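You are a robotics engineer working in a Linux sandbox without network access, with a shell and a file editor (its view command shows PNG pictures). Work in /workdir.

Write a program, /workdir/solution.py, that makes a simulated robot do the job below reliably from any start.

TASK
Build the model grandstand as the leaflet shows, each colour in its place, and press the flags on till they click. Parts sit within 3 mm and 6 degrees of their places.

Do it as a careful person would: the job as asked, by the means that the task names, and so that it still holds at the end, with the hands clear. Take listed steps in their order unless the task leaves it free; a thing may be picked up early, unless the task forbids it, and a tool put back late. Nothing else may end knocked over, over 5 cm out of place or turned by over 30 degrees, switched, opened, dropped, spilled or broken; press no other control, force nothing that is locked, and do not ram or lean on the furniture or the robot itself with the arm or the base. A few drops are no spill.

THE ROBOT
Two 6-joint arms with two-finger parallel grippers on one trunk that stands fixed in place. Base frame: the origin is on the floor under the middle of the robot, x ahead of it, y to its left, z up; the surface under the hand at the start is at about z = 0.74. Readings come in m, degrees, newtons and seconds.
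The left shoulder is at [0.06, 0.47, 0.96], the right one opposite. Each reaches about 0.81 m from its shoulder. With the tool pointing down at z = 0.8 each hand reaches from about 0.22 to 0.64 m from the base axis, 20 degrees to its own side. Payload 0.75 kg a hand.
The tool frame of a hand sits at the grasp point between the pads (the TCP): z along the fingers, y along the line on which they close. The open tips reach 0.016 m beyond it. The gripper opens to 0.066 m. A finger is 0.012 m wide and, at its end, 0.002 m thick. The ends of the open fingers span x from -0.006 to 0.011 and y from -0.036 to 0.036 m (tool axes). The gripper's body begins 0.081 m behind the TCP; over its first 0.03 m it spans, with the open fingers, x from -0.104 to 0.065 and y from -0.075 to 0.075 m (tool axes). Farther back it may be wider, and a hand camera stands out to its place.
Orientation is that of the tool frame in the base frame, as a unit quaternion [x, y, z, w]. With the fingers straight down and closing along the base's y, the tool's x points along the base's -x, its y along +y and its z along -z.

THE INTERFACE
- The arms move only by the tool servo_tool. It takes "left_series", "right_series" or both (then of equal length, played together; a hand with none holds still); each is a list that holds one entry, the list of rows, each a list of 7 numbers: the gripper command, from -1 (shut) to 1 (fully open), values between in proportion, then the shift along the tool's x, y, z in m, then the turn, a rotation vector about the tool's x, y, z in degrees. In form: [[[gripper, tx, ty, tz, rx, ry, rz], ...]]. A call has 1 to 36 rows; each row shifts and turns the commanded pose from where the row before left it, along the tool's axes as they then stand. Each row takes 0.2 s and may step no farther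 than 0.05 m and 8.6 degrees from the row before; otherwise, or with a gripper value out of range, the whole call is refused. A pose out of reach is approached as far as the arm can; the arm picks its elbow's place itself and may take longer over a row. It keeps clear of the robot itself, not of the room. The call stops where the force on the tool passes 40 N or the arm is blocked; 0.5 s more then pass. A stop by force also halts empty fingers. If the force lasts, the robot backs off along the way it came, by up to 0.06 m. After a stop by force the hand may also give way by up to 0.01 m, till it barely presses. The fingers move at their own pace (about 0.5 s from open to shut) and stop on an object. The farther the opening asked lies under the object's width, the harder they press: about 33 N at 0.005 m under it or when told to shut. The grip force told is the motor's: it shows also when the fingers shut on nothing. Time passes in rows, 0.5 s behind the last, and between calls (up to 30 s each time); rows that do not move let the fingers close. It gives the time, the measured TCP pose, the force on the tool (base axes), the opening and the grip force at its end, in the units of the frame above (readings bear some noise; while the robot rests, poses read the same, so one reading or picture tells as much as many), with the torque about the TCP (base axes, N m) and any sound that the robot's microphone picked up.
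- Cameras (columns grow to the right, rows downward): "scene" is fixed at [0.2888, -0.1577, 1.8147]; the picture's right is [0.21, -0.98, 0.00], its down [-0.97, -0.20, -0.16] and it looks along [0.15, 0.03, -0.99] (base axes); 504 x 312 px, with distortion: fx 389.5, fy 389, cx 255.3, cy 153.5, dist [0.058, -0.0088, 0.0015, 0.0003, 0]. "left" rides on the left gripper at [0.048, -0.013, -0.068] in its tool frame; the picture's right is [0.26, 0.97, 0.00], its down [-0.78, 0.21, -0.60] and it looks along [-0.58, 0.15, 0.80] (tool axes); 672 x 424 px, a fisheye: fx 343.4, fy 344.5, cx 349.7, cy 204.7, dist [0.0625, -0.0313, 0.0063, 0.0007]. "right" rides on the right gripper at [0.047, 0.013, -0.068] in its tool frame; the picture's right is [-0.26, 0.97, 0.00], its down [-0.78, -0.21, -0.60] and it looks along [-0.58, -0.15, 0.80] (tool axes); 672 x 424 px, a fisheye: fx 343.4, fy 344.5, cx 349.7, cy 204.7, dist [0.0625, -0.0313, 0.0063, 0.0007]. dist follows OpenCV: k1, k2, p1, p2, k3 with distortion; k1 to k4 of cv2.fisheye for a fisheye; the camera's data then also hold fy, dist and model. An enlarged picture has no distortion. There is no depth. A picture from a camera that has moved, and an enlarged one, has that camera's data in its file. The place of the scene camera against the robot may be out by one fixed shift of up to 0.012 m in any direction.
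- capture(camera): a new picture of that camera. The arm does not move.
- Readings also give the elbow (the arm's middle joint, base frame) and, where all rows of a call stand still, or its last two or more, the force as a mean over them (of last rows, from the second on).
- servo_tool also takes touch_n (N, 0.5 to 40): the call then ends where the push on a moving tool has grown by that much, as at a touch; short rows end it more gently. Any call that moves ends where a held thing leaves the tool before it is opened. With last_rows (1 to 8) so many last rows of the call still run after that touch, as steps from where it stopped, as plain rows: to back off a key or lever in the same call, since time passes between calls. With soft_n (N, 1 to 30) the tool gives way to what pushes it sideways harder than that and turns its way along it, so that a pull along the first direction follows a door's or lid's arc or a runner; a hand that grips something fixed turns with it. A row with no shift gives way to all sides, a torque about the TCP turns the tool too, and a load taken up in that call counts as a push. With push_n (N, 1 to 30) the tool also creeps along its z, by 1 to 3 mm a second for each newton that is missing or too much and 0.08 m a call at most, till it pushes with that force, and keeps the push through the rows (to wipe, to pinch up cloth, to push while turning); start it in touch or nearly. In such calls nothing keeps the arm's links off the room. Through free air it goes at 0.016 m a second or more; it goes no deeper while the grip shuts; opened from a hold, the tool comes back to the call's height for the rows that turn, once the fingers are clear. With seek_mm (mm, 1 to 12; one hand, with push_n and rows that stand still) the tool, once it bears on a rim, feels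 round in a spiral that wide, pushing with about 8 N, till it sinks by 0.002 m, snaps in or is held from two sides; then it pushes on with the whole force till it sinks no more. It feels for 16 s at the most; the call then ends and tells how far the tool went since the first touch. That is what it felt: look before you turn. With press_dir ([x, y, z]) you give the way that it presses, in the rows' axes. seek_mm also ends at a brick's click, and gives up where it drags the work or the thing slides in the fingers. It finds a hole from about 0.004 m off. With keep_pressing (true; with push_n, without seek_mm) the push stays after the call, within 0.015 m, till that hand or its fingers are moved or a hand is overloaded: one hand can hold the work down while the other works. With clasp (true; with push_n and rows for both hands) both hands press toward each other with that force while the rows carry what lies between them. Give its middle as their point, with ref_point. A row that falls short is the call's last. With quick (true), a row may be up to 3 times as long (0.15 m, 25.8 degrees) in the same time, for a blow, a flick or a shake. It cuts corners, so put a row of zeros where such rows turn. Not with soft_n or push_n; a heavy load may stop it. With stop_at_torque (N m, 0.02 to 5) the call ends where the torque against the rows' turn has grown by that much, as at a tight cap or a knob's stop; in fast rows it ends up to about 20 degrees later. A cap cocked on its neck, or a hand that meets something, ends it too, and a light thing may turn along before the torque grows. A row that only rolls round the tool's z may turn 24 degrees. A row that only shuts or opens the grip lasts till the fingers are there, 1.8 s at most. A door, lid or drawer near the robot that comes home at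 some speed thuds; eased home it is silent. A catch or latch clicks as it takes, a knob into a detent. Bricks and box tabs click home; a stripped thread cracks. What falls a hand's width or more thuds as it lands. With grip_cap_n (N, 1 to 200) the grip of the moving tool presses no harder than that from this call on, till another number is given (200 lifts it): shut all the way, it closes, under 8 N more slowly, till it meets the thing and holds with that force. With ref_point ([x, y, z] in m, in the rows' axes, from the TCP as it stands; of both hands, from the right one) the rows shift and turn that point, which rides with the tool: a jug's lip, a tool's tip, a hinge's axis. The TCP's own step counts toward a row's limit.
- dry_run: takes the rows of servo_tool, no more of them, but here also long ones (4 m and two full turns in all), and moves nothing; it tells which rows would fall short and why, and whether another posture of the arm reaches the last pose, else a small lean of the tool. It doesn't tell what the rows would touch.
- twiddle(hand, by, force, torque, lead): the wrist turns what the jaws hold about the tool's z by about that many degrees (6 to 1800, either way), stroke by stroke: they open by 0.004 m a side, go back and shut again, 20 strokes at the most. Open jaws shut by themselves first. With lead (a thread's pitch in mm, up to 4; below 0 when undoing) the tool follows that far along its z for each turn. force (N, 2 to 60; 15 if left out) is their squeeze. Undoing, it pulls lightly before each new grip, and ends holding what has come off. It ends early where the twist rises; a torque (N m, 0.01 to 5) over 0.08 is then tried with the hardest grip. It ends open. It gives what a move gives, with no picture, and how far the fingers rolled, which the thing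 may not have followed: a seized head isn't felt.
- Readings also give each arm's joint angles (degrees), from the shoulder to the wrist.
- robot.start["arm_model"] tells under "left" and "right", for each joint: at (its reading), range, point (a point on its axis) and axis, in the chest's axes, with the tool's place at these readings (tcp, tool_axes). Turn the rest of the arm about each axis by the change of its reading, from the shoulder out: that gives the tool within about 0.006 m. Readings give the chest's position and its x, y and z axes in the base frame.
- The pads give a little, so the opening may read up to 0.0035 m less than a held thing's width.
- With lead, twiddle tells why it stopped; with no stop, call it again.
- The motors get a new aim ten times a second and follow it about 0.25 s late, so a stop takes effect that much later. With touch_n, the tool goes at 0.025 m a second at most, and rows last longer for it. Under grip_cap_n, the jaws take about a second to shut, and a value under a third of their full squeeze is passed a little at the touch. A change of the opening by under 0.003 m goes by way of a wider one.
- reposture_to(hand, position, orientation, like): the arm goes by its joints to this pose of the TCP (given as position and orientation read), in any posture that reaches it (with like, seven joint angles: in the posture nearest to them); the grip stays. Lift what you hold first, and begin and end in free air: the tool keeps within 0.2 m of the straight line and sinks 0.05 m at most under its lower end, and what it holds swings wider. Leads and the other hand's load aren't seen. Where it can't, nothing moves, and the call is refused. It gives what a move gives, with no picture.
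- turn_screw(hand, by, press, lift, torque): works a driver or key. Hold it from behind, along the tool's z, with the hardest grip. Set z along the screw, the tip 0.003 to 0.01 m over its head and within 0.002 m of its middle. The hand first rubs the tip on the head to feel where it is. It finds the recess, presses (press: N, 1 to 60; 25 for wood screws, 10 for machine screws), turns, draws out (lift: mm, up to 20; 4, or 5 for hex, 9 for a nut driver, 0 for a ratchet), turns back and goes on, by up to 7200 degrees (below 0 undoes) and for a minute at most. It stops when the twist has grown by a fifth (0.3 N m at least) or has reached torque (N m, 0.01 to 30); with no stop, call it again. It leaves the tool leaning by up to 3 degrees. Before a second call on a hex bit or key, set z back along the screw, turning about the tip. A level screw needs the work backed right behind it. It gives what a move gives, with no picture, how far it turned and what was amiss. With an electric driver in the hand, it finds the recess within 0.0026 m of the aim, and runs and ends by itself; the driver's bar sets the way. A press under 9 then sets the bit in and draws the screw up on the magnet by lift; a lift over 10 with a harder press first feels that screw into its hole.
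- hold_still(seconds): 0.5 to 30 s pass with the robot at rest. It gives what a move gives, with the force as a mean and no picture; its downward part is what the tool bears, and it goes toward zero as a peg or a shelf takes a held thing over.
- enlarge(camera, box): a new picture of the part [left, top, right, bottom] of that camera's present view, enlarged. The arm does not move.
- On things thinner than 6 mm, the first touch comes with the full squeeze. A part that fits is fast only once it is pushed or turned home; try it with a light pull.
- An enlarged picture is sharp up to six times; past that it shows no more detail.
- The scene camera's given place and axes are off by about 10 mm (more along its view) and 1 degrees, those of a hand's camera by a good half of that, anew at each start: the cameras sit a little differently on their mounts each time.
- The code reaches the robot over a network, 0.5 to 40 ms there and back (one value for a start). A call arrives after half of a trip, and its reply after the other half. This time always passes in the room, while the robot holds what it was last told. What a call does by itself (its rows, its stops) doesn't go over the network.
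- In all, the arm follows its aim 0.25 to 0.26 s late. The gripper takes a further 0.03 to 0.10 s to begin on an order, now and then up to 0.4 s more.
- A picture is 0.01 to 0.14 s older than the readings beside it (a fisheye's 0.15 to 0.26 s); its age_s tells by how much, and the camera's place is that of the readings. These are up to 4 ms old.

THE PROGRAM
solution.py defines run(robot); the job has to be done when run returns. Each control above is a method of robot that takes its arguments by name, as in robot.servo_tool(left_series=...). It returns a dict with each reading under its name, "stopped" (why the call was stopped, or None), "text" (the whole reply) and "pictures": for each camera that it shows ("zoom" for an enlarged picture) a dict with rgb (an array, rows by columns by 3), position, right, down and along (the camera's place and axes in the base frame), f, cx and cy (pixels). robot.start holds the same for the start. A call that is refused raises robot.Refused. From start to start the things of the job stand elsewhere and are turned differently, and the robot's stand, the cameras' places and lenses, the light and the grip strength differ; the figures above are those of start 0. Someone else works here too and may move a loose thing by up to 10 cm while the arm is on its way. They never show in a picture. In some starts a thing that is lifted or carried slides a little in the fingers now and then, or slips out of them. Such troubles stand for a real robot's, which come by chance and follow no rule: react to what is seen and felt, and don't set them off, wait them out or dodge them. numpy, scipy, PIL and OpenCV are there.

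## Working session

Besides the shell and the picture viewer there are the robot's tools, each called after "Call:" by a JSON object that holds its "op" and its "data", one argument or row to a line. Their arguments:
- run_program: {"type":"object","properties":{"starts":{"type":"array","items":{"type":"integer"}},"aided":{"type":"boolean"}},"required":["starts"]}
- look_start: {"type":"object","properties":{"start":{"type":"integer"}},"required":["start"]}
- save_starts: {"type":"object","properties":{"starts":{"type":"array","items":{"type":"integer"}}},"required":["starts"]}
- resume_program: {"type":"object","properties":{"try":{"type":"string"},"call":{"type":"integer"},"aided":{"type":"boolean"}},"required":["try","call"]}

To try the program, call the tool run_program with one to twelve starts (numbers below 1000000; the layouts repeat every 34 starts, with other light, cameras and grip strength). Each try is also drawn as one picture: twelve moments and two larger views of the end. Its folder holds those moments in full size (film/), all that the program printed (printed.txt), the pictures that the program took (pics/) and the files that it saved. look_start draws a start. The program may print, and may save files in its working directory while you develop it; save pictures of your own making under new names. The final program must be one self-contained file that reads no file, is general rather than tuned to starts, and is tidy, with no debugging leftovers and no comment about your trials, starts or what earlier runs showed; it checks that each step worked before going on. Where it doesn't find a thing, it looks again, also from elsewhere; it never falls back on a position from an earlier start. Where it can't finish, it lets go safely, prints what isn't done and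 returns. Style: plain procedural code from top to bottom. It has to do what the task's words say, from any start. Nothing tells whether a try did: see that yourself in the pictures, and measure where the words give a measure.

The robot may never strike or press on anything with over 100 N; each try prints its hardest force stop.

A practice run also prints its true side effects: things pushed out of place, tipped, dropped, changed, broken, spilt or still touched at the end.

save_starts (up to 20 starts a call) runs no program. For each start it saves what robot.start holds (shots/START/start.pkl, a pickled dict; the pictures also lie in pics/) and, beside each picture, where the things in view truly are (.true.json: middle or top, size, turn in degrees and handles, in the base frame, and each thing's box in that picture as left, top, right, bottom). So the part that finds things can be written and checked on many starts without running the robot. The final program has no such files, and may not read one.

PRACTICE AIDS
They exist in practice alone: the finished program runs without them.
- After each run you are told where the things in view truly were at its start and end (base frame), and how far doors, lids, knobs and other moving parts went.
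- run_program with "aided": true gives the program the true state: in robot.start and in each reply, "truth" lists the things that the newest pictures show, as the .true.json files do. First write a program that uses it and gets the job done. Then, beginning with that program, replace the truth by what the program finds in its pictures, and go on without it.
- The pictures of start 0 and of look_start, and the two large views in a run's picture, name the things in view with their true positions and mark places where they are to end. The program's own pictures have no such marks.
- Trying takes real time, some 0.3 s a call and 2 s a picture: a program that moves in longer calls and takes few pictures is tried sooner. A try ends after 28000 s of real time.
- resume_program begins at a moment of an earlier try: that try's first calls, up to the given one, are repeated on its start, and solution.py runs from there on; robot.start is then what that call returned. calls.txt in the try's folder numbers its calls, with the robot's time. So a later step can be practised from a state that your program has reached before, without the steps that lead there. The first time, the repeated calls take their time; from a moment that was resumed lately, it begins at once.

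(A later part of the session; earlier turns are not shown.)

```bash
cd /workdir && cat src/h_hunt.py && cat src/h_find.py
```

```text
# ---------------------------------------------------------------- finding a part that has fallen

def evidence(view, solids, part):
    """What a picture has to say about a missing part, at a quarter of its size: the distance to the known solids,
    and how much each pixel looks like the part's own and other paint where these wouldn't show anyway."""
    pic, camera, _ = view
    rgb = cv2.resize(smooth(pic), None, fx=0.25, fy=0.25, interpolation=cv2.INTER_AREA)
    uv = np.moveaxis(np.indices(rgb.shape[:2])[::-1], 0, -1) * 4 + 1.5
    far, which = first_hits(solids, camera[:3, 3], to_rays(pic, uv).reshape(-1, 3) @ camera[:3, :3].T, 1 * MM)
    expected = np.array([str(s["paint"]) for s in solids] + ["any"])[which].reshape(rgb.shape[:2])
    maps = paint_maps(tints(rgb), pic["camera"], paints_of(part))
    for k, paint in enumerate(paints_of(part)):
        maps[..., k] = np.where(np.isin(expected, (paint, "any", "None")), maps[..., k].clip(None, 0), maps[..., k])
    return dict(view=view, far=far.reshape(rgb.shape[:2]), maps=maps)


def rating(part, evidences, Ts, blur, edges, worst=-1.0):
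    """How well each of many poses of the part explains the paints in the pictures and, with some weight, their edges.
    A wrong paint counts no less than `worst`."""
    shape, total = part["shape"], np.zeros(len(Ts))
    points, normals, owners = shape["scatter"]
    other = np.array([paint != "own" for paint in shape["paints"]], int)[owners]
    ids = thinned(np.arange(len(shape["at"])), 200)[0]
    for each in evidences:
        pic, camera, _ = each["view"]
        M, scale = (inv(camera) @ Ts).astype(np.float32), pic["f"] / norm(moved(inv(camera), Ts[0, :3, 3]))
        eyes = -np.einsum("nji,nj->ni", M[:, :3, :3], M[:, :3, 3])

        def projected(at):
            P = swept(M, at.astype(np.float32))
            uv = to_pixels(pic, P)
            u, v = np.moveaxis(np.clip(uv / 4, 0, np.array(each["far"].shape[::-1]) - 1).astype(int), -1, 0)
            return uv, u, v, in_picture(pic, uv, 2) & (np.sqrt(np.einsum("nij,nij->ni", P, P)) < each["far"][v, u] + 5 * MM)

        def facing(at, normal):
            return (eyes @ normal.T - np.sum(at * normal, 1)) / np.linalg.norm(eyes, axis=1, keepdims=True)

        _, u, v, shows = projected(points)
        maps = cv2.GaussianBlur(each["maps"].clip(worst), (0, 0), blur * scale / 4)
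        total += 4 * np.mean(maps[v, u, other] * shows * facing(points, normals).clip(0), 1)
        if edges:
            at, level = shape["at"][ids], int(np.clip(np.log2(blur * scale / 1.5), 0, 3))
            uv, _, _, shows = projected(at)
            f1, f2 = facing(at, shape["n1"][ids]), facing(at, shape["n2"][ids])
            shows &= ((f1 > 0) != (f2 > 0)) | (shape["crease"][ids] & (np.minimum(f1, f2) > 0.12))
            along = to_pixels(pic, swept(M, (at + 2 * MM * shape["way"][ids]).astype(np.float32))) - uv
            way = np.round(np.arctan2(along[..., 0], -along[..., 1]) / np.pi * WAYS).astype(int) % WAYS
            maps = edge_maps(pic, level)
            u, v = np.moveaxis(np.clip(uv / 2 ** level + 0.5, 0, np.array(maps.shape[:0:-1]) - 1).astype(int), -1, 0)
            total += edges * 2 * ((maps[way, v, u] / 255 - 0.3) * shows) @ shape["length"][ids] / shape["length"][ids].sum()
    return total / len(evidences)


def tumbled(part, solids, centre, reach, count):
    """Random poses in which the part may have come to lie on the solids, with its middle within reach of a centre.
    Some keep about the turn that it had last."""
    shape, step = part["shape"], 3 * MM
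    size = int((reach + shape["radius"]) / step) + 2
    eye = centre + 100 * UP
    grid = centre + np.dstack([np.moveaxis(np.indices((2 * size + 1,) * 2) - size, 0, -1) * step, np.zeros((2 * size + 1,) * 2)])
    heights = eye[2] - first_hits(solids, eye, unit(grid.reshape(-1, 3) - eye), -1.5 * MM)[0].reshape(grid.shape[:2]) + 1.5 * MM
    rests = np.array([rest[:3, :3] for rest in shape["rests"]] + [np.eye(3)])
    lean = RANDOM.normal(size=(count, 3)) * RANDOM.choice([0.02, 0.2, 0.6], (count, 1))
    R = about(2, RANDOM.uniform(0, 360, count)) @ rests[RANDOM.integers(len(rests), size=count)]
    R[::4] = place(part)[:3, :3]
    shifts = RANDOM.uniform(-reach, reach, (count, 3)) * RANDOM.choice([0.4, 1], (count, 1))
    Ts = poses(Rotation.from_rotvec(lean).as_matrix() @ R, shifts * (1, 1, 0)) @ pose(-shape["middle"])
    skin = swept(Ts.astype(np.float32), shape["skin"][thinned(np.arange(len(shape["skin"])), 80)[0]].astype(np.float32))
    i, j = np.moveaxis(np.round(skin[..., :2] / step).astype(int) + size, -1, 0)
    Ts[:, :3, 3] += np.c_[np.tile(centre[:2], (count, 1)), (heights[i, j].clip(TABLE_TOP) - skin[..., 2]).max(1)]
    return Ts


def likeliest(part, evidences, solids, centre, reach):
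    """Distinct poses near a centre that explain the pictures well, best first: the best of many random ones,
    each improved by random steps."""
    shape = part["shape"]
    middle, coarse = pose(shape["middle"]), 1.5 * MM + shape["radius"] / 25
    for span, batches in ((reach, 16), (0.25 * shape["radius"] + 3 * MM, 6)):
        Ts = tumbled(part, solids, centre, span, 2000 * batches)
        merit = np.concatenate([rating(part, evidences, batch, coarse + span / 60, 0, -0.05) for batch in np.split(Ts, batches)])
        Ts, kept = Ts[np.argsort(-merit)[:1500]], []
        Ts = Ts[np.argsort(-rating(part, evidences, Ts, coarse, 1, -0.25))]
        while len(Ts) and len(kept) < 24:
            kept.append(Ts[0])
            Ts = Ts[np.linalg.norm(swept(Ts, shape["corners"]) - moved(Ts[0], shape["corners"]), axis=2).max(1) > 0.45 * shape["radius"]]
        Ts = np.array(kept)
        for size in np.geomspace(2 * coarse, 0.6 * MM, 12):
            steps = RANDOM.normal(size=(len(Ts) * 70, 6)) * size * RANDOM.uniform(0.1, 1.2, (len(Ts) * 70, 1))
            steps[::70] = 0
            steps = poses(Rotation.from_rotvec(steps[:, 3:] / shape["levers"]).as_matrix(), steps[:, :3])
            Ts = (Ts @ middle)[:, None] @ steps.reshape(-1, 70, 4, 4) @ inv(middle)
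            merit = rating(part, evidences, Ts.reshape(-1, 4, 4), 0.7 * size, 1, -0.25).reshape(-1, 70)
            Ts, merit = Ts[np.arange(len(Ts)), merit.argmax(1)], merit.max(1)
        Ts = Ts[np.argsort(-merit)]
        centre = moved(Ts[0], shape["middle"])
    return Ts


def fit_in_all(part, evidences, T):
    """Fits the part to several pictures in turn. Gives its pose and how well its edges and paints fit;
    wood and white have an allowance, as they often lie on their like."""
    shape, views, results = part["shape"], [each["view"] for each in evidences], []
    cov = spread_about(pose(shape["middle"]), 2, np.degrees(2.5 * MM / shape["levers"]))
    for view in views * 2:
        results.append(fit(view, shape, T, cov + spread(0.4, 0.2), spread(1e-3, 1e-3) if len(results) >= len(views) else None))
        T, cov = results[-1]["pose"], results[-1]["cov"]
    shown = [result["score"] for result in results[len(views):] if result["count"] >= 40]
    return dict(pose=T, explains=sum(explained(view, shape, T) for view in views), score=np.median(shown) if len(shown) > 1 else 0.0,
                painted=rating(part, evidences, T[None], 1 * MM, 0)[0] + 0.25 * (part["paint"] in ("wood", "white")))


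def flips(shape):
    """The turns about a part's middle that leave its box about the same."""
    size, middle, turns = np.ptp(shape["corners"], axis=0), pose(shape["middle"]), Rotation.create_group("O").as_matrix()
    return middle @ poses(turns[np.abs(np.abs(turns) @ size - size).max(1) < 9.5 * MM], 0) @ inv(middle)


def best_fit(part, evidences, Ts):
    """The fit, from any of the poses or from a flip of the best one, that explains the pictures best."""
    fits = []
    for _ in range(2):
        fits += [fit_in_all(part, evidences, T) for T in Ts]
        most = max([result["explains"] for result in fits] + [50])
        best = max(fits, key=lambda result: result["explains"] / most + result["painted"] + 0.5 * (result["painted"] > 0))
        Ts = best["pose"] @ flips(part["shape"])
    return best


def hunt(world, part, centre):
    """Looks from several sides for a part that lies, in any way, not far from a point. Gives whether it was found."""
    kit, radius, seen, sights = world["kit"], part["shape"]["radius"], [], []
    centre, reach = np.r_[centre[:2], place(kit)[2, 3]], 0.11
    suspects = [part["local"], part["lay"], inv(place(kit)) @ place(part["support"]) @ part["goal"]]
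    for slopes in ((70, 85, 55), (50, 65, 38), (60, 45, 80), (45, 60, 35)):
        arms = sorted(world["arms"], key=lambda arm: norm(arm["shoulder"] - centre))
        points = centre + np.array(list(itertools.product((-1, 0, 1), (-1, 0, 1), (0.1,)))) * (0.5 * reach + 0.4 * radius)
        arm = next((arm for arm in arms if go_and_see(world, arm, points, 0.13 + 1.1 * reach + 0.6 * radius, slopes, [], sights)), None)
        if arm is None:
            continue
        look(world, arm)
        pic = take_picture(world, arm, centre, reach + radius)
        observe_kit(world, pic)
        view, solids = view_of(world, pic, part), obstacles(world, part)
        sights.append(unit(centre - view[1][:3, 3]))
        hands = [s for each in world["arms"] for s in gripper_solids(place(each["hand"]), each["width"])[:8 if each is arm else None]]
        seen.append((evidence(view, solids + hands, part), inv(place(kit)) @ view[1]))
        evidences = [dict(each, view=(each["view"][0], place(kit) @ camera, each["view"][2])) for each, camera in seen]
        if len(seen) < 2:
            continue
        best = best_fit(part, evidences, [*place(kit) @ suspects, *likeliest(part, evidences, solids, centre, reach)[:6]])
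        suspects.append(inv(place(kit)) @ best["pose"])
        if best["score"] > 0.78 - 0.065 * len(seen) and best["painted"] > 0:
            assume(world, part, kit, suspects[-1], spread_about(pose(part["shape"]["middle"]), 1, 1.5))
            part["known"] = True
            return True
    return False


def lose(world, part):
    """Notes that a part is no longer where it was believed to be."""
    attach(world, part, world["kit"])
    part.update(known=False, built=False, hints=[moved(part["local"], part["shape"]["middle"])])


def print_is_up(world, part):
    """Whether a board's print, which stands in its upper half, shows where its believed pose puts that half."""
    shape, T = part["shape"], place(part)
    arm = next((arm for arm in world["arms"] if go_and_see(world, arm, moved(T, shape["corners"]), 0.17, (50, 75, 25), [], T[:3, 1:3].T)), None)
    need(arm is not None, f"the print of the {part['name']} is not to be seen")
    pic = take_picture(world, arm, moved(T, shape["middle"]), 0.07)
    observe(world, part, [pic])
    face = shape["middle"] + np.sign(moved(inv(place(part)), place(arm["camera"])[:3, 3])) * (2 * MM, 0, 0)
    tint, shows, _ = from_above(view_of(world, pic, part), place(part) @ pose(face, (0, -90, 0)), (0.011, 0.03), 0.5 * MM)
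    ink = (np.abs(tint - np.median(tint, (0, 1))).sum(-1) * shows).mean(1)
    return ink @ np.linspace(-1, 1, len(ink)) > 0


def turn_right_way(world, part, before):
    """A panel's outline is the same in four poses: takes the one that fits its print and is turned least from before."""
    Ts = flips(part["shape"])
    if "board" in part["name"]:
        Ts = Ts[(Ts[:, 2, 2] > 0) == print_is_up(world, part)]
    T = min(part["local"] @ Ts, key=lambda T: norm(turn_of(inv(before) @ T)))
    assume(world, part, world["kit"], T, spread_about(pose(part["shape"]["middle"]), 1, 1.5))


def find_again(world, part):
    """Hunts for a part wherever there is a hint of it, and looks over the whole table for it."""
    before = part["local"]
    for arm in world["arms"]:
        go_home(world, arm)
    for last in (False, True):
        for _ in range(3):
            if part["hints"] and not part["known"]:
                hint = part["hints"][0]
                part["hints"] = [other for other in part["hints"] if norm(other - hint) > 0.06]
                hunt(world, part, moved(place(world["kit"]), hint))
        if not part["known"] and not last:
            survey(world, [part])
    part["steps"] += 0 if part["known"] else 3
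    need(part["known"], f"the {part['name']} is not to be seen")
    if len(part["shape"]["solids"]) == 1:
        turn_right_way(world, part, before)


# ---------------------------------------------------------------- finding things by their paint

PAINTS = dict(  # log(red / green) and log(blue / green) against the base plate, and the range of brightness
    mat=(-0.23, 0.17, 0.25, 0.85), wood=(0.19, -0.27, 0.35, 2), white=(0, 0.01, 0.55, 2), navy=(-0.09, 0.19, 0.05, 0.38),
    red=(0.68, -0.02, 0.3, 2), blue=(-0.32, 0.46, 0.4, 2), teal=(-0.41, 0.03, 0.2, 0.85), green=(-0.5, -0.37, 0.2, 1),
    yellow=(0.18, -0.82, 0.25, 2), orange=(0.52, -0.53, 0.3, 2))


def tints(rgb):
    """For each pixel log(red / green), log(blue / green) and the log of its brightness."""
    logs = np.log(rgb + 6)
    return np.stack([logs[..., 0] - logs[..., 1], logs[..., 2] - logs[..., 1], logs.max(-1)], -1)


def from_above(view, T, half, step):
    """The picture laid onto the plane z = 0 of the pose T, out to `half` along x and y, and where it shows."""
    pic, camera, blockers = view
    xs, ys = (np.arange(-round(h / step), round(h / step) + 1) * step for h in half)
    points = moved(T, np.stack(np.meshgrid(xs, ys, [0.0], indexing="ij"), -1)[:, :, 0])
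    uv = to_pixels(pic, moved(inv(camera), points))
    shows = in_picture(pic, uv, 2)
    shows[shows] = ~shaded(blockers, camera[:3, 3], points[shows] + 2 * MM * UP, 1.5 * MM)
    return tints(sample(smooth(pic), uv)), shows, points


def find_kit(world, arm):
    """Looks for the light base plate on the blue mat. Gives whether it was found."""
    kit, step = world["kit"], 4 * MM
    pic = take_picture(world, arm)
    if not observe_fingers(world, arm, pic):
        return False
    level = pose((0.47, 0, TABLE_TOP - TABLE * MM))
    tint, shows, points = from_above(view_of(world, pic, kit), level, (0.4, 0.5), step)
    mat = np.clip((tint[..., 1] - tint[..., 0] - 0.1) * 6, 0, 1)
    plate = np.clip((0.33 - np.abs(tint[..., 1] - tint[..., 0] + 0.1)) * 8, 0, 1) * np.clip((tint[..., 2] - 4.4) * 4, 0, 1)
    maps = (np.dstack([plate, mat]) * shows[..., None]).astype(np.float32)
    grid, found = np.stack(np.mgrid[-48:49, -48:49], -1) * step, []
    for yaw in range(-45, 46, 5):
        beyond = (np.abs(grid @ about(2, yaw)[:2, :2]) - (0.066, 0.126)).max(-1)
        masks = np.dstack([beyond < 0, (beyond > 0) & (beyond < 0.04)])
        scores = cv2.filter2D(maps[..., 0], -1, masks[..., 0] / masks[..., 0].sum())
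        scores *= cv2.filter2D(maps[..., 1], -1, masks[..., 1] / masks[..., 1].sum())
        found.append((scores.max(), yaw, points.reshape(-1, 3)[scores.argmax()]))
    _, yaw, middle = max(found, key=lambda f: f[0])
    assume(world, kit, None, pose(middle, (0, 0, yaw)), spread((100, 100, 2), (0.05, 0.05, 10)))
    result = match(world, world["plate"], pic, spread((8, 8, 15), (2.5, 2.5, 3)))
    kit["known"] = result["score"] > 0.55 and result["count"] > 150
    if kit["known"]:
        learn(world, world["plate"], arm["camera"], result)
    return kit["known"]


def look(world, arm):
    """A whole picture, in which the kit shows the camera where it is, and what the bare plate's white is like."""
    pic = take_picture(world, arm)
    observe_kit(world, pic)
    tint, shows, _ = from_above(view_of(world, pic, world["plate"]), place(world["plate"]), (0.045, 0.12), 5 * MM)
    if shows.sum() > 150 and not any(part["built"] for part in world["parts"]):
        arm["camera"]["white"] = 0.4 * arm["camera"]["white"] + 0.6 * np.median(tint[shows], 0)
    return pic


def find_leaflet(world, arm):
    """Measures where the leaflet stands behind the mat, so that the arms keep off it."""
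    leaflet, pic = world["leaflet"], look(world, arm)
    view, usual = view_of(world, pic, leaflet), leaflet["local"]
    doubt = spread_about(poses(usual[:3, :3].T, 0), (12, 12, 1), (0.1, 0.7, 4))
    best = max((fit(view, leaflet["shape"], place(world["kit"]) @ pose((0, y, 0)) @ usual, doubt)
                for y in np.arange(-0.1, 0.11, 0.02)), key=lambda result: result["score"])
    if best["score"] > 0.5:
        leaflet["local"] = inv(place(world["kit"])) @ best["pose"]


def get_bearings(world):
    """Finds the kit, and shows it to each camera in several postures, which tells the errors of the arms."""
    for arm in world["arms"]:
        travel(world, arm, home(arm))
    for arm, y in itertools.product(world["arms"][::-1], (0.1, 0.2, 0.0)):
        if not world["kit"]["known"]:
            travel(world, arm, aimed((0.40, -y * arm["side"], 1.04), 0, -10))
            find_kit(world, arm)
    need(world["kit"]["known"], "the base plate is not to be seen")
    for arm in world["arms"][::-1]:
        side, fingers_seen = arm["side"], False
        for x, y, z, yaw, tilt in ((-0.05, 0.08, 0.24, 0, 0), (-0.03, 0.07, 0.17, 35, 15), (0, 0.08, 0.16, 90, 20),
                                   (-0.06, 0.1, 0.16, -30, 5), (-0.1, 0.05, 0.14, 20, 40)):
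            T = aimed(moved(place(world["kit"]), (x, -y * side, z)), yaw * side, tilt)
            for _ in range(30):
                if joints_for(arm, T)[1] < 8:
                    T = pose(0.01 * unit(arm["shoulder"] - T[:3, 3]) * (1, 1, 0)) @ T
            travel(world, arm, T)
            fingers_seen = fingers_seen or observe_fingers(world, arm, take_picture(world, arm))
            look(world, arm)
        need(fingers_seen, f"the {arm['name']} camera doesn't show its fingers")
        if arm["name"] == "right":
            find_leaflet(world, arm)
        travel(world, arm, home(arm))


def go_and_see(world, arm, points, distance, slopes, solids=(), across=()):
    """Takes the arm to where its camera sees the points well. Gives whether it could."""
    views, _ = viewpoints(world, arm, points, distance, slopes, surroundings(world, arm) + list(solids), across)
    for T in views[:40:8]:
        way = route(world, arm, T)
        if way is not None:
            drive(world, arm, way)
            set_fingers(world, arm, OPEN)
            return True
    return False


def on_table(world, pic, part, T, half, step):
    """The same, leaving out what is known to be something else and what lies beyond the table."""
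    view = view_of(world, pic, part)
    tint, shows, points = from_above(view, T, half, step)
    eye, at = moved(inv(place(world["kit"])), view[1][:3, 3]), moved(inv(place(world["kit"])), points)
    at = eye + (at - eye) * (TABLE * MM - eye[2]) / (at[..., 2:] - eye[2])
    shows &= (at[..., 0] > -0.222) & (np.abs(at[..., 1]) < 0.595)
    white = [s for s in view[2] if s["paint"] in ("white", "any") and s["corners"][:, 2].max() > T[2, 3] + 1.5 * MM]
    shows[shows] = ~shaded(white, view[1][:3, 3], moved(place(world["kit"]), at[shows]), 3 * MM)
    return tint, shows, points


def paint_maps(tint, camera, paints):
    """How much each pixel looks like each of the paints rather than like any other, from -1 to 1."""
    tint, off = tint - camera["white"].astype(np.float32), {}
    for paint, (red, blue, darkest, lightest) in PAINTS.items():
        colour = np.hypot(tint[..., 0] - red, tint[..., 1] - blue) / (0.12 + 0.22 * norm((red, blue)))
        shade = np.maximum(np.log(darkest) - tint[..., 2], tint[..., 2] - np.log(lightest)).clip(0) / 0.25
        off[paint] = np.hypot(colour, shade)
    return np.dstack([np.clip(np.min([off[k] for k in off if k not in (paint, "teal")], 0).clip(0, 3) - off[paint], -1, 1)
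                      for paint in paints]).astype(np.float32)


def paints_of(part):
    """A part's own paint and its other one."""
    return [part["paint"], next((paint for paint in part["shape"]["paints"] if paint != "own"), part["paint"])]


def ground(world, point):
    """The height, in the kit's frame, of the plate, the mat or the table under a point of that frame."""
    solids = placed(world["plate"]["shape"]["solids"][0], world["plate"]["local"]), world["kit"]["shape"]["solids"][0]
    return next((s["corners"][:, 2].max() for s in solids if depth_in(s, np.r_[point[:2], s["middle"][2]]) > 0), TABLE * MM)


def silhouette(shape, T, eye, step, size):
    """How a part at the pose T shows on the plane z = 0: masks of its own paint, its other paint and its rim."""
    label = np.zeros((2 * size + 1, 2 * size + 1), np.uint8)
    for s, paint in sorted(zip(shape["bulk"], shape["paints"]), key=lambda item: -norm(moved(T, item[0]["middle"]) - eye)):
        rays = moved(T, s["corners"]) - eye
        flat = (eye - rays * eye[2] / rays[:, 2:])[:, 1::-1] / step + size
        cv2.fillConvexPoly(label, cv2.convexHull(np.round(flat * 8).astype(np.int32)), 1 + (paint != "own"), shift=3)
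    around = (cv2.dilate(label, np.ones((9, 9), np.uint8)) > 0) & (cv2.dilate(label, np.ones((3, 3), np.uint8)) == 0)
    return np.dstack([label == 1, label == 2, -2.5 * around]).astype(np.float32)


def guess_poses(world, pic, part, spot, reach):
    """The poses of a part, lying within reach of a spot in the kit's frame, that best explain the paints in
    the picture: a list of (share of the part's paint seen, pose), and a function that rates any pose so."""
    shape = part["shape"]
    floor = place(world["kit"]) @ pose(np.r_[spot[:2], ground(world, spot)])
    eye, step = moved(inv(floor), place(pic["camera"])[:3, 3]), np.clip(shape["radius"] / 22, 0.8 * MM, 3 * MM)
    size = int(shape["radius"] * (1 + 1.5 * norm(eye[:2]) / eye[2] * (shape["radius"] < 0.07)) / step) + 6
    tint, shows, _ = on_table(world, pic, part, floor, [size * step + reach] * 2, step)
    maps = paint_maps(tint, pic["camera"], paints_of(part)) * shows[..., None]
    if "flag" in part["name"]:  # the black squares of its cloth count as white
        maps = cv2.morphologyEx(maps, cv2.MORPH_CLOSE, np.ones((5, 5), np.uint8))
    maps = np.dstack([maps * np.float32([1, 0.6]), maps[..., 0].clip(0)])
    found, padded, shifts = [], [fft.next_fast_len(len(maps), True)] * 2, len(maps) - 2 * size
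    spectrum = fft.rfft2(np.moveaxis(maps, -1, 0), padded)
    for rest, yaw in itertools.product(shape["rests"], np.arange(0, 360, 15 if shape["radius"] < 0.04 else 6)):
        T = poses(about(2, yaw), 0) @ rest
        masks = silhouette(shape, T, eye, step, size)
        scores = fft.irfft2((spectrum * fft.rfft2(np.moveaxis(masks, -1, 0), padded).conj()).sum(0), padded)[:shifts, :shifts]
        shift = (np.array(np.unravel_index(scores.argmax(), scores.shape)) - len(scores) // 2) * step
        found.append((scores.max() * (1 + 0.15 * (T[2, 2] > 0.9)), masks[..., :2].sum(), floor @ poses(np.eye(3), np.r_[shift, 0]) @ T))
    area, best = np.mean([f[1] for f in found]), []
    for score, _, T in sorted(found, key=lambda f: -f[0])[:40]:
        if len(best) < 6 and all(norm(turn_of(inv(T) @ other @ pose(turn=(0, 0, turn)))) > 40 for _, other in best for turn in shape["turns"]):
            best.append((score / area, T))
    return best, lambda T: (maps * silhouette(shape, inv(floor) @ T, eye, step, len(maps) // 2)).sum() / area


def find_cloth(world, pic, part):
    """A flag's foot and pole look the same from all sides: turns it about the pole till its cloth fits too.
    Gives whether that changes much."""
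    view, shape, before = view_of(world, pic, part), part["shape"], place(part)
    Ts = [fit(view, shape, before @ pose(turn=(0, 0, turn)), spread(0.3, (0.5, 0.5, 8)))["pose"] for turn in range(0, 360, 20)]
    merits = [explained(view, shape, T) for T in Ts]
    turn = turn_of(inv(before) @ Ts[np.argmax(merits)])[2]
    turned = abs(turn) > 8 and max(merits) > merits[0] + 0.15 * abs(merits[0])
    if turned:
        assume(world, part, part["parent"], part["local"] @ pose(turn=(0, 0, turn)), spread(1.5, 2))
        observe(world, part, [pic])
    return turned


def pin_down(world, pic, part, spot, reach):
    """Finds the pose of a part near a spot by its paints and its edges. Gives whether it is there."""
    shape, view, kit = part["shape"], view_of(world, pic, part), place(world["kit"])
    guesses, rate = guess_poses(world, pic, part, spot, reach)
    fits, long, slim = [], shape["radius"] > 0.04, np.ptp(shape["corners"], axis=0) > 1.9 * shape["radius"]
    for share, T in guesses:
        if share > max(0.05, guesses[0][0] - 0.3):
            level = poses((inv(T) @ kit)[:3, :3], shape["middle"])
            doubt = spread_about(pose(shape["middle"]), 3 + 5 * slim, 2.5 + 7.5 * slim) if long else spread_about(level, (3, 3, 2), 7)
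            result = fit(view, shape, T, doubt)
            fits.append(dict(result, doubt=doubt, painted=rate(result["pose"]), explains=explained(view, shape, result["pose"])))
    most = max([result["explains"] for result in fits] + [50])
    best = max(fits, default=None, key=lambda r: r["explains"] / most + 0.5 * r["painted"] - 0.005 * r["strain"] + 0.1 * r["pose"][2, 2])
    if not best or best["count"] < 60 or best["painted"] < (0.42 if long else 0.08):
        return False
    if best["score"] < (0.6 if "flag" in part["name"] else max(0.42, 0.56 - 0.5 * best["painted"])):
        return False
    assume(world, part, world["kit"], inv(kit) @ best["pose"], best["doubt"])
    part["known"] = True
    learn(world, part, pic["camera"], match(world, part, pic, spread(0.1, 0.1)))
    if "flag" in part["name"]:
        find_cloth(world, pic, part)
    return True


def blobs(paint, radius):
    """How much each pixel of a paint map stands out as a blob of about this radius, rather than as a line or an area."""
    blurred = cv2.GaussianBlur(paint, (0, 0), 0.2 * radius)
    shifts = np.round(1.1 * radius * about(2, np.arange(0, 180, 10.0))[:, :2, 0]).astype(int)
    lines = np.max([np.minimum(np.roll(blurred, shift, (0, 1)), np.roll(blurred, -shift, (0, 1))) for shift in shifts], 0)
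    return blurred - np.maximum(lines, cv2.GaussianBlur(paint, (0, 0), 0.6 * radius))


def spot_parts(world, arm, parts):
    """Looks for the parts, the large ones first, in what the arm's camera shows from where it is."""
    pic, kit, step = look(world, arm), place(world["kit"]), 2 * MM
    for part in sorted(parts, key=lambda part: -part["shape"]["radius"]):
        radius = part["shape"]["radius"]
        tint, shows, points = on_table(world, pic, part, kit @ pose((0.02, 0, (MAT + 6) * MM)), (0.25, 0.59), step)
        peaks = blobs(paint_maps(tint, arm["camera"], [part["paint"]])[..., 0].clip(0) * shows, radius / step)
        for _ in range(4):
            spot, peak = points.reshape(-1, 3)[peaks.argmax()], peaks.max()
            if peak < 0.08 or part["known"]:
                break
            peaks[np.linalg.norm(points - spot, axis=-1) < radius] = 0
            share, T = guess_poses(world, pic, part, moved(inv(kit), spot), 0.7 * radius)[0][0]
            if share > (0.45 if radius > 0.04 else 0.08 - 0.35 * peak):
                middle = moved(T, part["shape"]["middle"])
                close = take_picture(world, arm, middle, 1.1 * radius + 15 * MM)
                if not pin_down(world, close, part, moved(inv(kit), middle), (28 if "flag" in part["name"] else 12) * MM):
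                    part["hints"].append(moved(inv(kit), middle))
            elif share > 0.25:
                part["hints"].append(moved(inv(kit), spot))


def survey(world, wanted):
    """Looks over the table, from ever new sides, till the wanted parts and all other loose ones are found."""
    patches = (("right", (-210, -70), (-230, 60)), ("left", (-210, 130), (140, 420)), ("right", (-210, -30), (-540, -200)),
               ("right", (0, 190), (-520, -160)), ("left", (-210, 130), (-120, 140)))
    sights = [[] for _ in patches]
    for distance in (0.36, 0.3, 0.25):
        for (name, xs, ys), before in zip(patches, sights):
            missing = [part for part in world["parts"] if not part["known"]]
            if not any(part is each for part in missing for each in wanted):
                return
            arm = world["arms"][name == "right"]
            points = moved(place(world["kit"]), np.array(list(itertools.product(np.linspace(*xs, 5), np.linspace(*ys, 7), [MAT + 15]))) * MM)
            if go_and_see(world, arm, points, distance, (75, 88, 60, 48), [], before):
                before.append(unit(points.mean(0) - place(arm["camera"])[:3, 3]))
                spot_parts(world, arm, missing)
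```

```bash
cd /workdir && ls runs/029_start39 && ls runs/029_start39/pics | wc -l && grep -n -i "flag" runs/029_start39/log.txt | cut -c1-200 | head -80
```

```text
calls.txt
data.pkl
drives.pkl
film
film.png
log.txt
obs.pkl
pics
printed.txt
solution.py
788
52:  35   57.7 pin 35 left flag False [  24. -578.  -19.] 
53:  36   57.7 pin 36 left flag False [-159.  213.    9.] 
54:  37   57.7 pin 37 left flag False [-153.  345.  -13.] 
55:  38   57.7   fit 38 R left flag score 0.77 n 269 strain 0.1 d [ 0.5  -0.04  0.47  0.    0.11  0.02] sd [1.12 0.11 1.02 0.12 0.31 0.48]
56:  38   57.7 pin 38 left flag True [ -12. -519.    3.] [ -23.88 -523.15  -22.7    -0.08    0.4   120.13]
57:  39   57.7 pin 39 right flag False [-153.  343.   -8.] 
58:  40   57.7 pin 40 right flag False [-163.  211.    9.] 
59:  41   57.7   fit 41 R right flag score 0.68 n 269 strain 0.0 d [ 0.12  0.07 -0.13  0.    0.   -0.02] sd [1.15 0.63 1.1  0.14 0.22 0.37]
60:  41   57.7 pin 41 right flag True [ -71. -449.    3.] [ -61.95 -444.5   -16.56   67.28  -77.39   60.71]
1507: 628 1009.1 STEP left flag
1508: 628 1009.1 PLAN left flag right 3.3 pad [ 0.  0. 10.] w 13.0 tilt 30 az -149 build  
1515: 632 1024.3   fit 632 R left flag score 0.59 n 282 strain 6.8 d [ 0.06 -0.56 -1.72 -0.07 -0.19  0.44] sd [0.12 0.34 0.29 0.22 0.16 0.29]
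1516: 632 1024.3   fit 632 R left flag score 0.63 n 282 strain 0.5 d [-0.18 -2.04 -0.78 -0.09 -0.14  0.4 ] sd [0.15 0.69 0.67 0.62 0.22 0.38]
1520: 633 1024.3   fit 633 R left flag score 0.72 n 280 strain 6.7 d [-0.13 -0.01  0.3   0.24 -0.14  0.08] sd [0.07 0.36 0.35 0.27 0.1  0.17]
1526: 637 1030.0   fit 637 R left flag score 0.66 n 245 strain 1.1 d [-0.06  1.2  -0.32  0.01  0.1   0.14] sd [0.09 0.28 0.13 0.21 0.15 0.19]
1536: 642 1035.4   fit 642 R left flag score 0.70 n 183 strain 0.3 d [ 0.22 -0.13 -0.11 -0.13 -0.11  0.13] sd [0.12 0.21 0.12 0.27 0.21 0.23]
1537: 642 1035.4 PLAN left flag right 1.2 pad [-0.19 -0.44 10.23] w 13.0 tilt 30 az -150 build  
1547: 648 1053.9   fit 647 R left flag score 0.72 n 176 strain 9.5 d [-0.24 -0.21 -0.86 -0.27 -0.36 -0.15] sd [0.09 0.19 0.13 0.26 0.21 0.27]
1548: 648 1053.9   fit 648 L left flag score 0.72 n 133 strain 3.4 d [ 0.08  0.31 -0.35 -0.28  0.17 -0.03] sd [0.05 0.24 0.06 0.22 0.1  0.24]
1557: 652 1057.7   fit 651 R left flag score 0.75 n 172 strain 0.5 d [-0.   -0.05 -0.04 -0.06  0.   -0.02] sd [0.05 0.11 0.07 0.15 0.1  0.17]
1558: 652 1057.7   fit 652 L left flag score 0.79 n 133 strain 1.1 d [ 0.05  0.17 -0.11 -0.06  0.04  0.01] sd [0.04 0.18 0.06 0.16 0.08 0.18]
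1559: 652 1057.7    off left flag [-1.65  0.34 13.05 -0.2  -0.13  0.15]
1568: 656 1061.5   fit 655 R left flag score 0.75 n 173 strain 0.1 d [-0.05 -0.1   0.01 -0.05  0.1  -0.1 ] sd [0.09 0.17 0.1  0.23 0.24 0.31]
1569: 656 1061.5   fit 656 L left flag score 0.78 n 135 strain 1.1 d [ 0.06  0.17 -0.16 -0.12  0.02  0.04] sd [0.05 0.19 0.06 0.18 0.1  0.22]
1570: 656 1061.5    off left flag [ 0.12 -0.08  4.24 -0.09  0.3   0.11]
1571: 656 1061.5    off left flag [ 0.12 -0.08  4.24 -0.09  0.3   0.11]
1574: 657 1063.6    off left flag [ 0.65  2.33  0.27  0.66 -0.28 -0.01]
1575: 657 1063.6    off left flag [ 0.65  2.33  0.27  0.66 -0.28 -0.01]
1585: 662 1069.5   fit 661 R left flag score 0.83 n 272 strain 1.9 d [-0.74 -1.71  0.23 -0.55  0.41 -0.12] sd [0.07 0.37 0.32 0.27 0.12 0.22]
1586: 662 1069.5   fit 662 L left flag score 0.78 n 182 strain 0.2 d [ 0.02  0.03 -0.02 -0.01  0.05 -0.04] sd [0.04 0.21 0.07 0.2  0.08 0.21]
1587: 662 1069.5    off left flag [ 0.03 -0.02  0.41 -0.04 -0.03 -0.24]
1588: 662 1069.5 STEP right flag
1589: 662 1069.5 PLAN right flag right 19.9 pad [ 2.  -0.   6.5] w 13.0 tilt 5 az 82 rest [ 286. -222.  754.   97.  -56.   86.] 
1596: 666 1091.5   fit 666 R right flag score 0.47 n 223 strain 1.9 d [-0.9  -0.51  1.25 -0.02  0.15  0.1 ] sd [0.56 0.1  0.33 0.12 0.29 0.38]
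1597: 666 1091.5   fit 666 R right flag score 0.76 n 223 strain 1.3 d [-3.69 -0.11 -1.13  0.02  0.62  0.33] sd [0.82 0.15 0.36 0.21 0.53 1.48]
1601: 667 1091.5   fit 667 R right flag score 0.85 n 223 strain 2.6 d [ 1.21 -0.24 -0.51 -0.06 -0.52 -0.69] sd [0.39 0.07 0.16 0.09 0.25 0.66]
1609: 673 1097.8   fit 673 R right flag score 0.79 n 221 strain 2.8 d [-0.01  0.28  0.11 -0.11 -0.2  -0.27] sd [0.29 0.07 0.15 0.09 0.23 0.51]
1616: 677 1102.0   fit 677 R right flag score 0.81 n 70 strain 2.0 d [-0.23  0.2   1.28 -0.27  1.13 -0.22] sd [0.37 0.11 0.21 0.21 0.37 1.4 ]
1617: 677 1102.0 PLAN right flag right 18.6 pad [ 2.19 -0.2   5.01] w 13.0 tilt 6 az 81 rest [ 286. -222.  754.   97.  -56.   86.] 
1630: 679 1108.4   fit 679 R right flag score 0.76 n 82 strain 6.1 d [ 0.36 -0.   -0.4  -0.07 -1.36 -0.11] sd [0.38 0.12 0.22 0.23 0.42 1.43]
1643: 681 1110.7   fit 681 R right flag score 0.82 n 84 strain 1.7 d [ 0.33 -0.03 -0.18 -0.02 -0.36 -0.05] sd [0.32 0.09 0.18 0.17 0.33 1.37]
1648: 685 1118.3 STEP right flag
1649: 685 1118.3 PLAN right flag right 19.7 pad [ 2.  -0.   6.5] w 13.0 tilt 6 az 119 rest [ 286. -222.  754.   97.  -56.   86.] 
1663: 687 1129.4   fit 687 R right flag score 0.81 n 220 strain 0.1 d [-0.08 -0.33  0.43 -0.18  0.17  0.04] sd [0.51 0.11 0.24 0.19 0.38 0.85]
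1667: 688 1129.4   fit 688 R right flag score 0.88 n 220 strain 2.0 d [-0.42  0.05  0.28 -0.03  0.25 -0.23] sd [0.32 0.06 0.14 0.09 0.22 0.58]
1673: 692 1134.0   fit 692 R right flag score 0.91 n 219 strain 0.7 d [-0.26 -0.34 -0.17 -0.06  0.19 -0.11] sd [0.29 0.07 0.17 0.1  0.19 0.49]
1680: 696 1138.3   fit 696 R right flag score 0.89 n 102 strain 0.8 d [ 0.3  -0.27  0.15 -0.63  0.53  0.02] sd [0.33 0.08 0.18 0.16 0.37 1.32]
1681: 696 1138.3 PLAN right flag right 18.6 pad [2.68 0.18 6.65] w 13.0 tilt 6 az 117 rest [ 286. -222.  754.   97.  -56.   86.] 
1694: 698 1141.0   fit 698 R right flag score 0.84 n 102 strain 1.2 d [ 0.11  0.1  -0.1   0.05 -0.61  0.03] sd [0.34 0.09 0.19 0.19 0.4  1.34]
1699: 700 1143.3   fit 700 R right flag score 0.88 n 102 strain 0.2 d [ 0.04 -0.   -0.03 -0.03 -0.16  0.03] sd [0.28 0.07 0.16 0.14 0.32 1.26]
1704: 704 1149.0 STEP right flag
1705: 704 1149.0 PLAN right flag right 19.7 pad [ 2.  -0.   6.5] w 13.0 tilt 6 az 119 rest [ 286. -222.  754.   97.  -56.   86.] 
1719: 706 1161.8   fit 706 R right flag score 0.79 n 220 strain 0.2 d [ 0.04  0.51 -0.36 -0.09  0.1  -0.04] sd [0.51 0.11 0.23 0.19 0.4  0.85]
1723: 707 1161.8   fit 707 R right flag score 0.88 n 220 strain 1.4 d [-0.37  0.05  0.22 -0.05  0.24 -0.24] sd [0.31 0.06 0.14 0.09 0.22 0.58]
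1729: 711 1166.6   fit 711 R right flag score 0.90 n 221 strain 0.3 d [-0.26 -0.02 -0.14 -0.06  0.11 -0.11] sd [0.29 0.07 0.17 0.1  0.19 0.48]
1736: 715 1170.9   fit 715 R right flag score 0.87 n 102 strain 0.3 d [ 0.11 -0.2  -0.02 -0.18  0.28  0.08] sd [0.33 0.09 0.18 0.16 0.37 1.32]
1737: 715 1170.9 PLAN right flag right 18.5 pad [2.85 0.17 6.71] w 13.0 tilt 6 az 120 rest [ 286. -222.  754.   97.  -56.   86.] 
1750: 717 1173.3   fit 717 R right flag score 0.83 n 102 strain 1.7 d [ 0.23  0.13 -0.17  0.02 -0.66  0.04] sd [0.34 0.09 0.19 0.2  0.4  1.34]
1763: 719 1175.3   fit 719 R right flag score 0.86 n 102 strain 0.3 d [ 0.1  -0.02 -0.06 -0.04 -0.17  0.01] sd [0.29 0.08 0.16 0.15 0.32 1.27]
1768: 723 1182.0 STEP right flag
1769: 723 1182.0 PLAN right flag right 19.7 pad [ 2.  -0.   6.5] w 13.0 tilt 6 az 119 rest [ 286. -222.  754.   97.  -56.   86.] 
1783: 725 1194.2   fit 725 R right flag score 0.76 n 220 strain 0.0 d [ 0.06  0.17 -0.14  0.05  0.03  0.05] sd [0.52 0.11 0.23 0.19 0.41 0.87]
1787: 726 1194.2   fit 726 R right flag score 0.86 n 220 strain 7.4 d [-0.28 -0.15  0.19  0.02  0.31 -0.13] sd [0.32 0.06 0.14 0.09 0.23 0.59]
1793: 730 1198.8   fit 730 R right flag score 0.91 n 224 strain 0.3 d [-0.24  0.09  0.06  0.02  0.09 -0.25] sd [0.3  0.08 0.18 0.1  0.19 0.47]
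1799: 733 1202.0   fit 733 R right flag score 0.92 n 88 strain 0.7 d [ 0.71 -0.12  0.39 -0.16  0.2  -0.05] sd [0.31 0.09 0.18 0.17 0.36 1.33]
1800: 733 1202.0 PLAN right flag right 18.6 pad [1.93 0.1  5.69] w 13.0 tilt 7 az 114 rest [ 286. -222.  754.   97.  -56.   86.] 
1813: 735 1204.5   fit 735 R right flag score 0.76 n 90 strain 0.7 d [ 0.19  0.09 -0.14  0.06 -0.36  0.02] sd [0.34 0.11 0.19 0.22 0.4  1.36]
1826: 737 1206.5   fit 737 R right flag score 0.83 n 91 strain 0.2 d [ 0.07 -0.03 -0.05 -0.04 -0.1  -0.02] sd [0.28 0.08 0.16 0.16 0.31 1.3 ]
1831: 741 1212.9 STEP right flag
1832: 741 1212.9 PLAN right flag right 19.7 pad [ 2.  -0.   6.5] w 13.0 tilt 6 az 119 rest [ 286. -222.  754.   97.  -56.   86.] 
1846: 743 1224.9   fit 743 R right flag score 0.75 n 223 strain 0.4 d [ 0.26  0.93  0.39  0.2   0.12 -0.12] sd [0.53 0.12 0.25 0.2  0.41 0.85]
1850: 744 1224.9   fit 744 R right flag score 0.89 n 223 strain 2.4 d [-0.36 -0.03  0.25 -0.04  0.25 -0.21] sd [0.32 0.07 0.14 0.09 0.22 0.55]
1856: 748 1229.5   fit 748 R right flag score 0.91 n 217 strain 0.3 d [-0.23 -0.13  0.    0.02  0.17 -0.12] sd [0.29 0.07 0.18 0.1  0.19 0.49]
1865: 754 1236.0   fit 754 R right flag score 0.90 n 103 strain 1.5 d [ 0.26 -0.27 -0.77 -0.77  0.29  0.03] sd [0.35 0.09 0.19 0.15 0.38 1.32]
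1866: 754 1236.0 PLAN right flag right 18.5 pad [2.93 0.17 6.53] w 13.0 tilt 6 az 119 rest [ 286. -222.  754.   97.  -56.   86.] 
1879: 756 1238.2   fit 756 R right flag score 0.84 n 102 strain 1.1 d [ 0.14  0.12 -0.12  0.09 -0.56 -0.01] sd [0.35 0.09 0.19 0.19 0.4  1.33]
1892: 758 1240.5   fit 758 R right flag score 0.86 n 102 strain 0.2 d [ 0.06 -0.   -0.04 -0.02 -0.15  0.  ] sd [0.29 0.08 0.16 0.14 0.32 1.27]
1897: 762 1247.0 STEP right flag
1898: 762 1247.0 PLAN right flag right 19.7 pad [ 2.  -0.   6.5] w 13.0 tilt 6 az 119 rest [ 286. -222.  754.   97.  -56.   86.] 
1912: 764 1259.0   fit 764 R right flag score 0.76 n 226 strain 0.6 d [ 0.16  1.14  0.13 -0.03  0.24 -0.19] sd [0.53 0.12 0.25 0.2  0.41 0.82]
```

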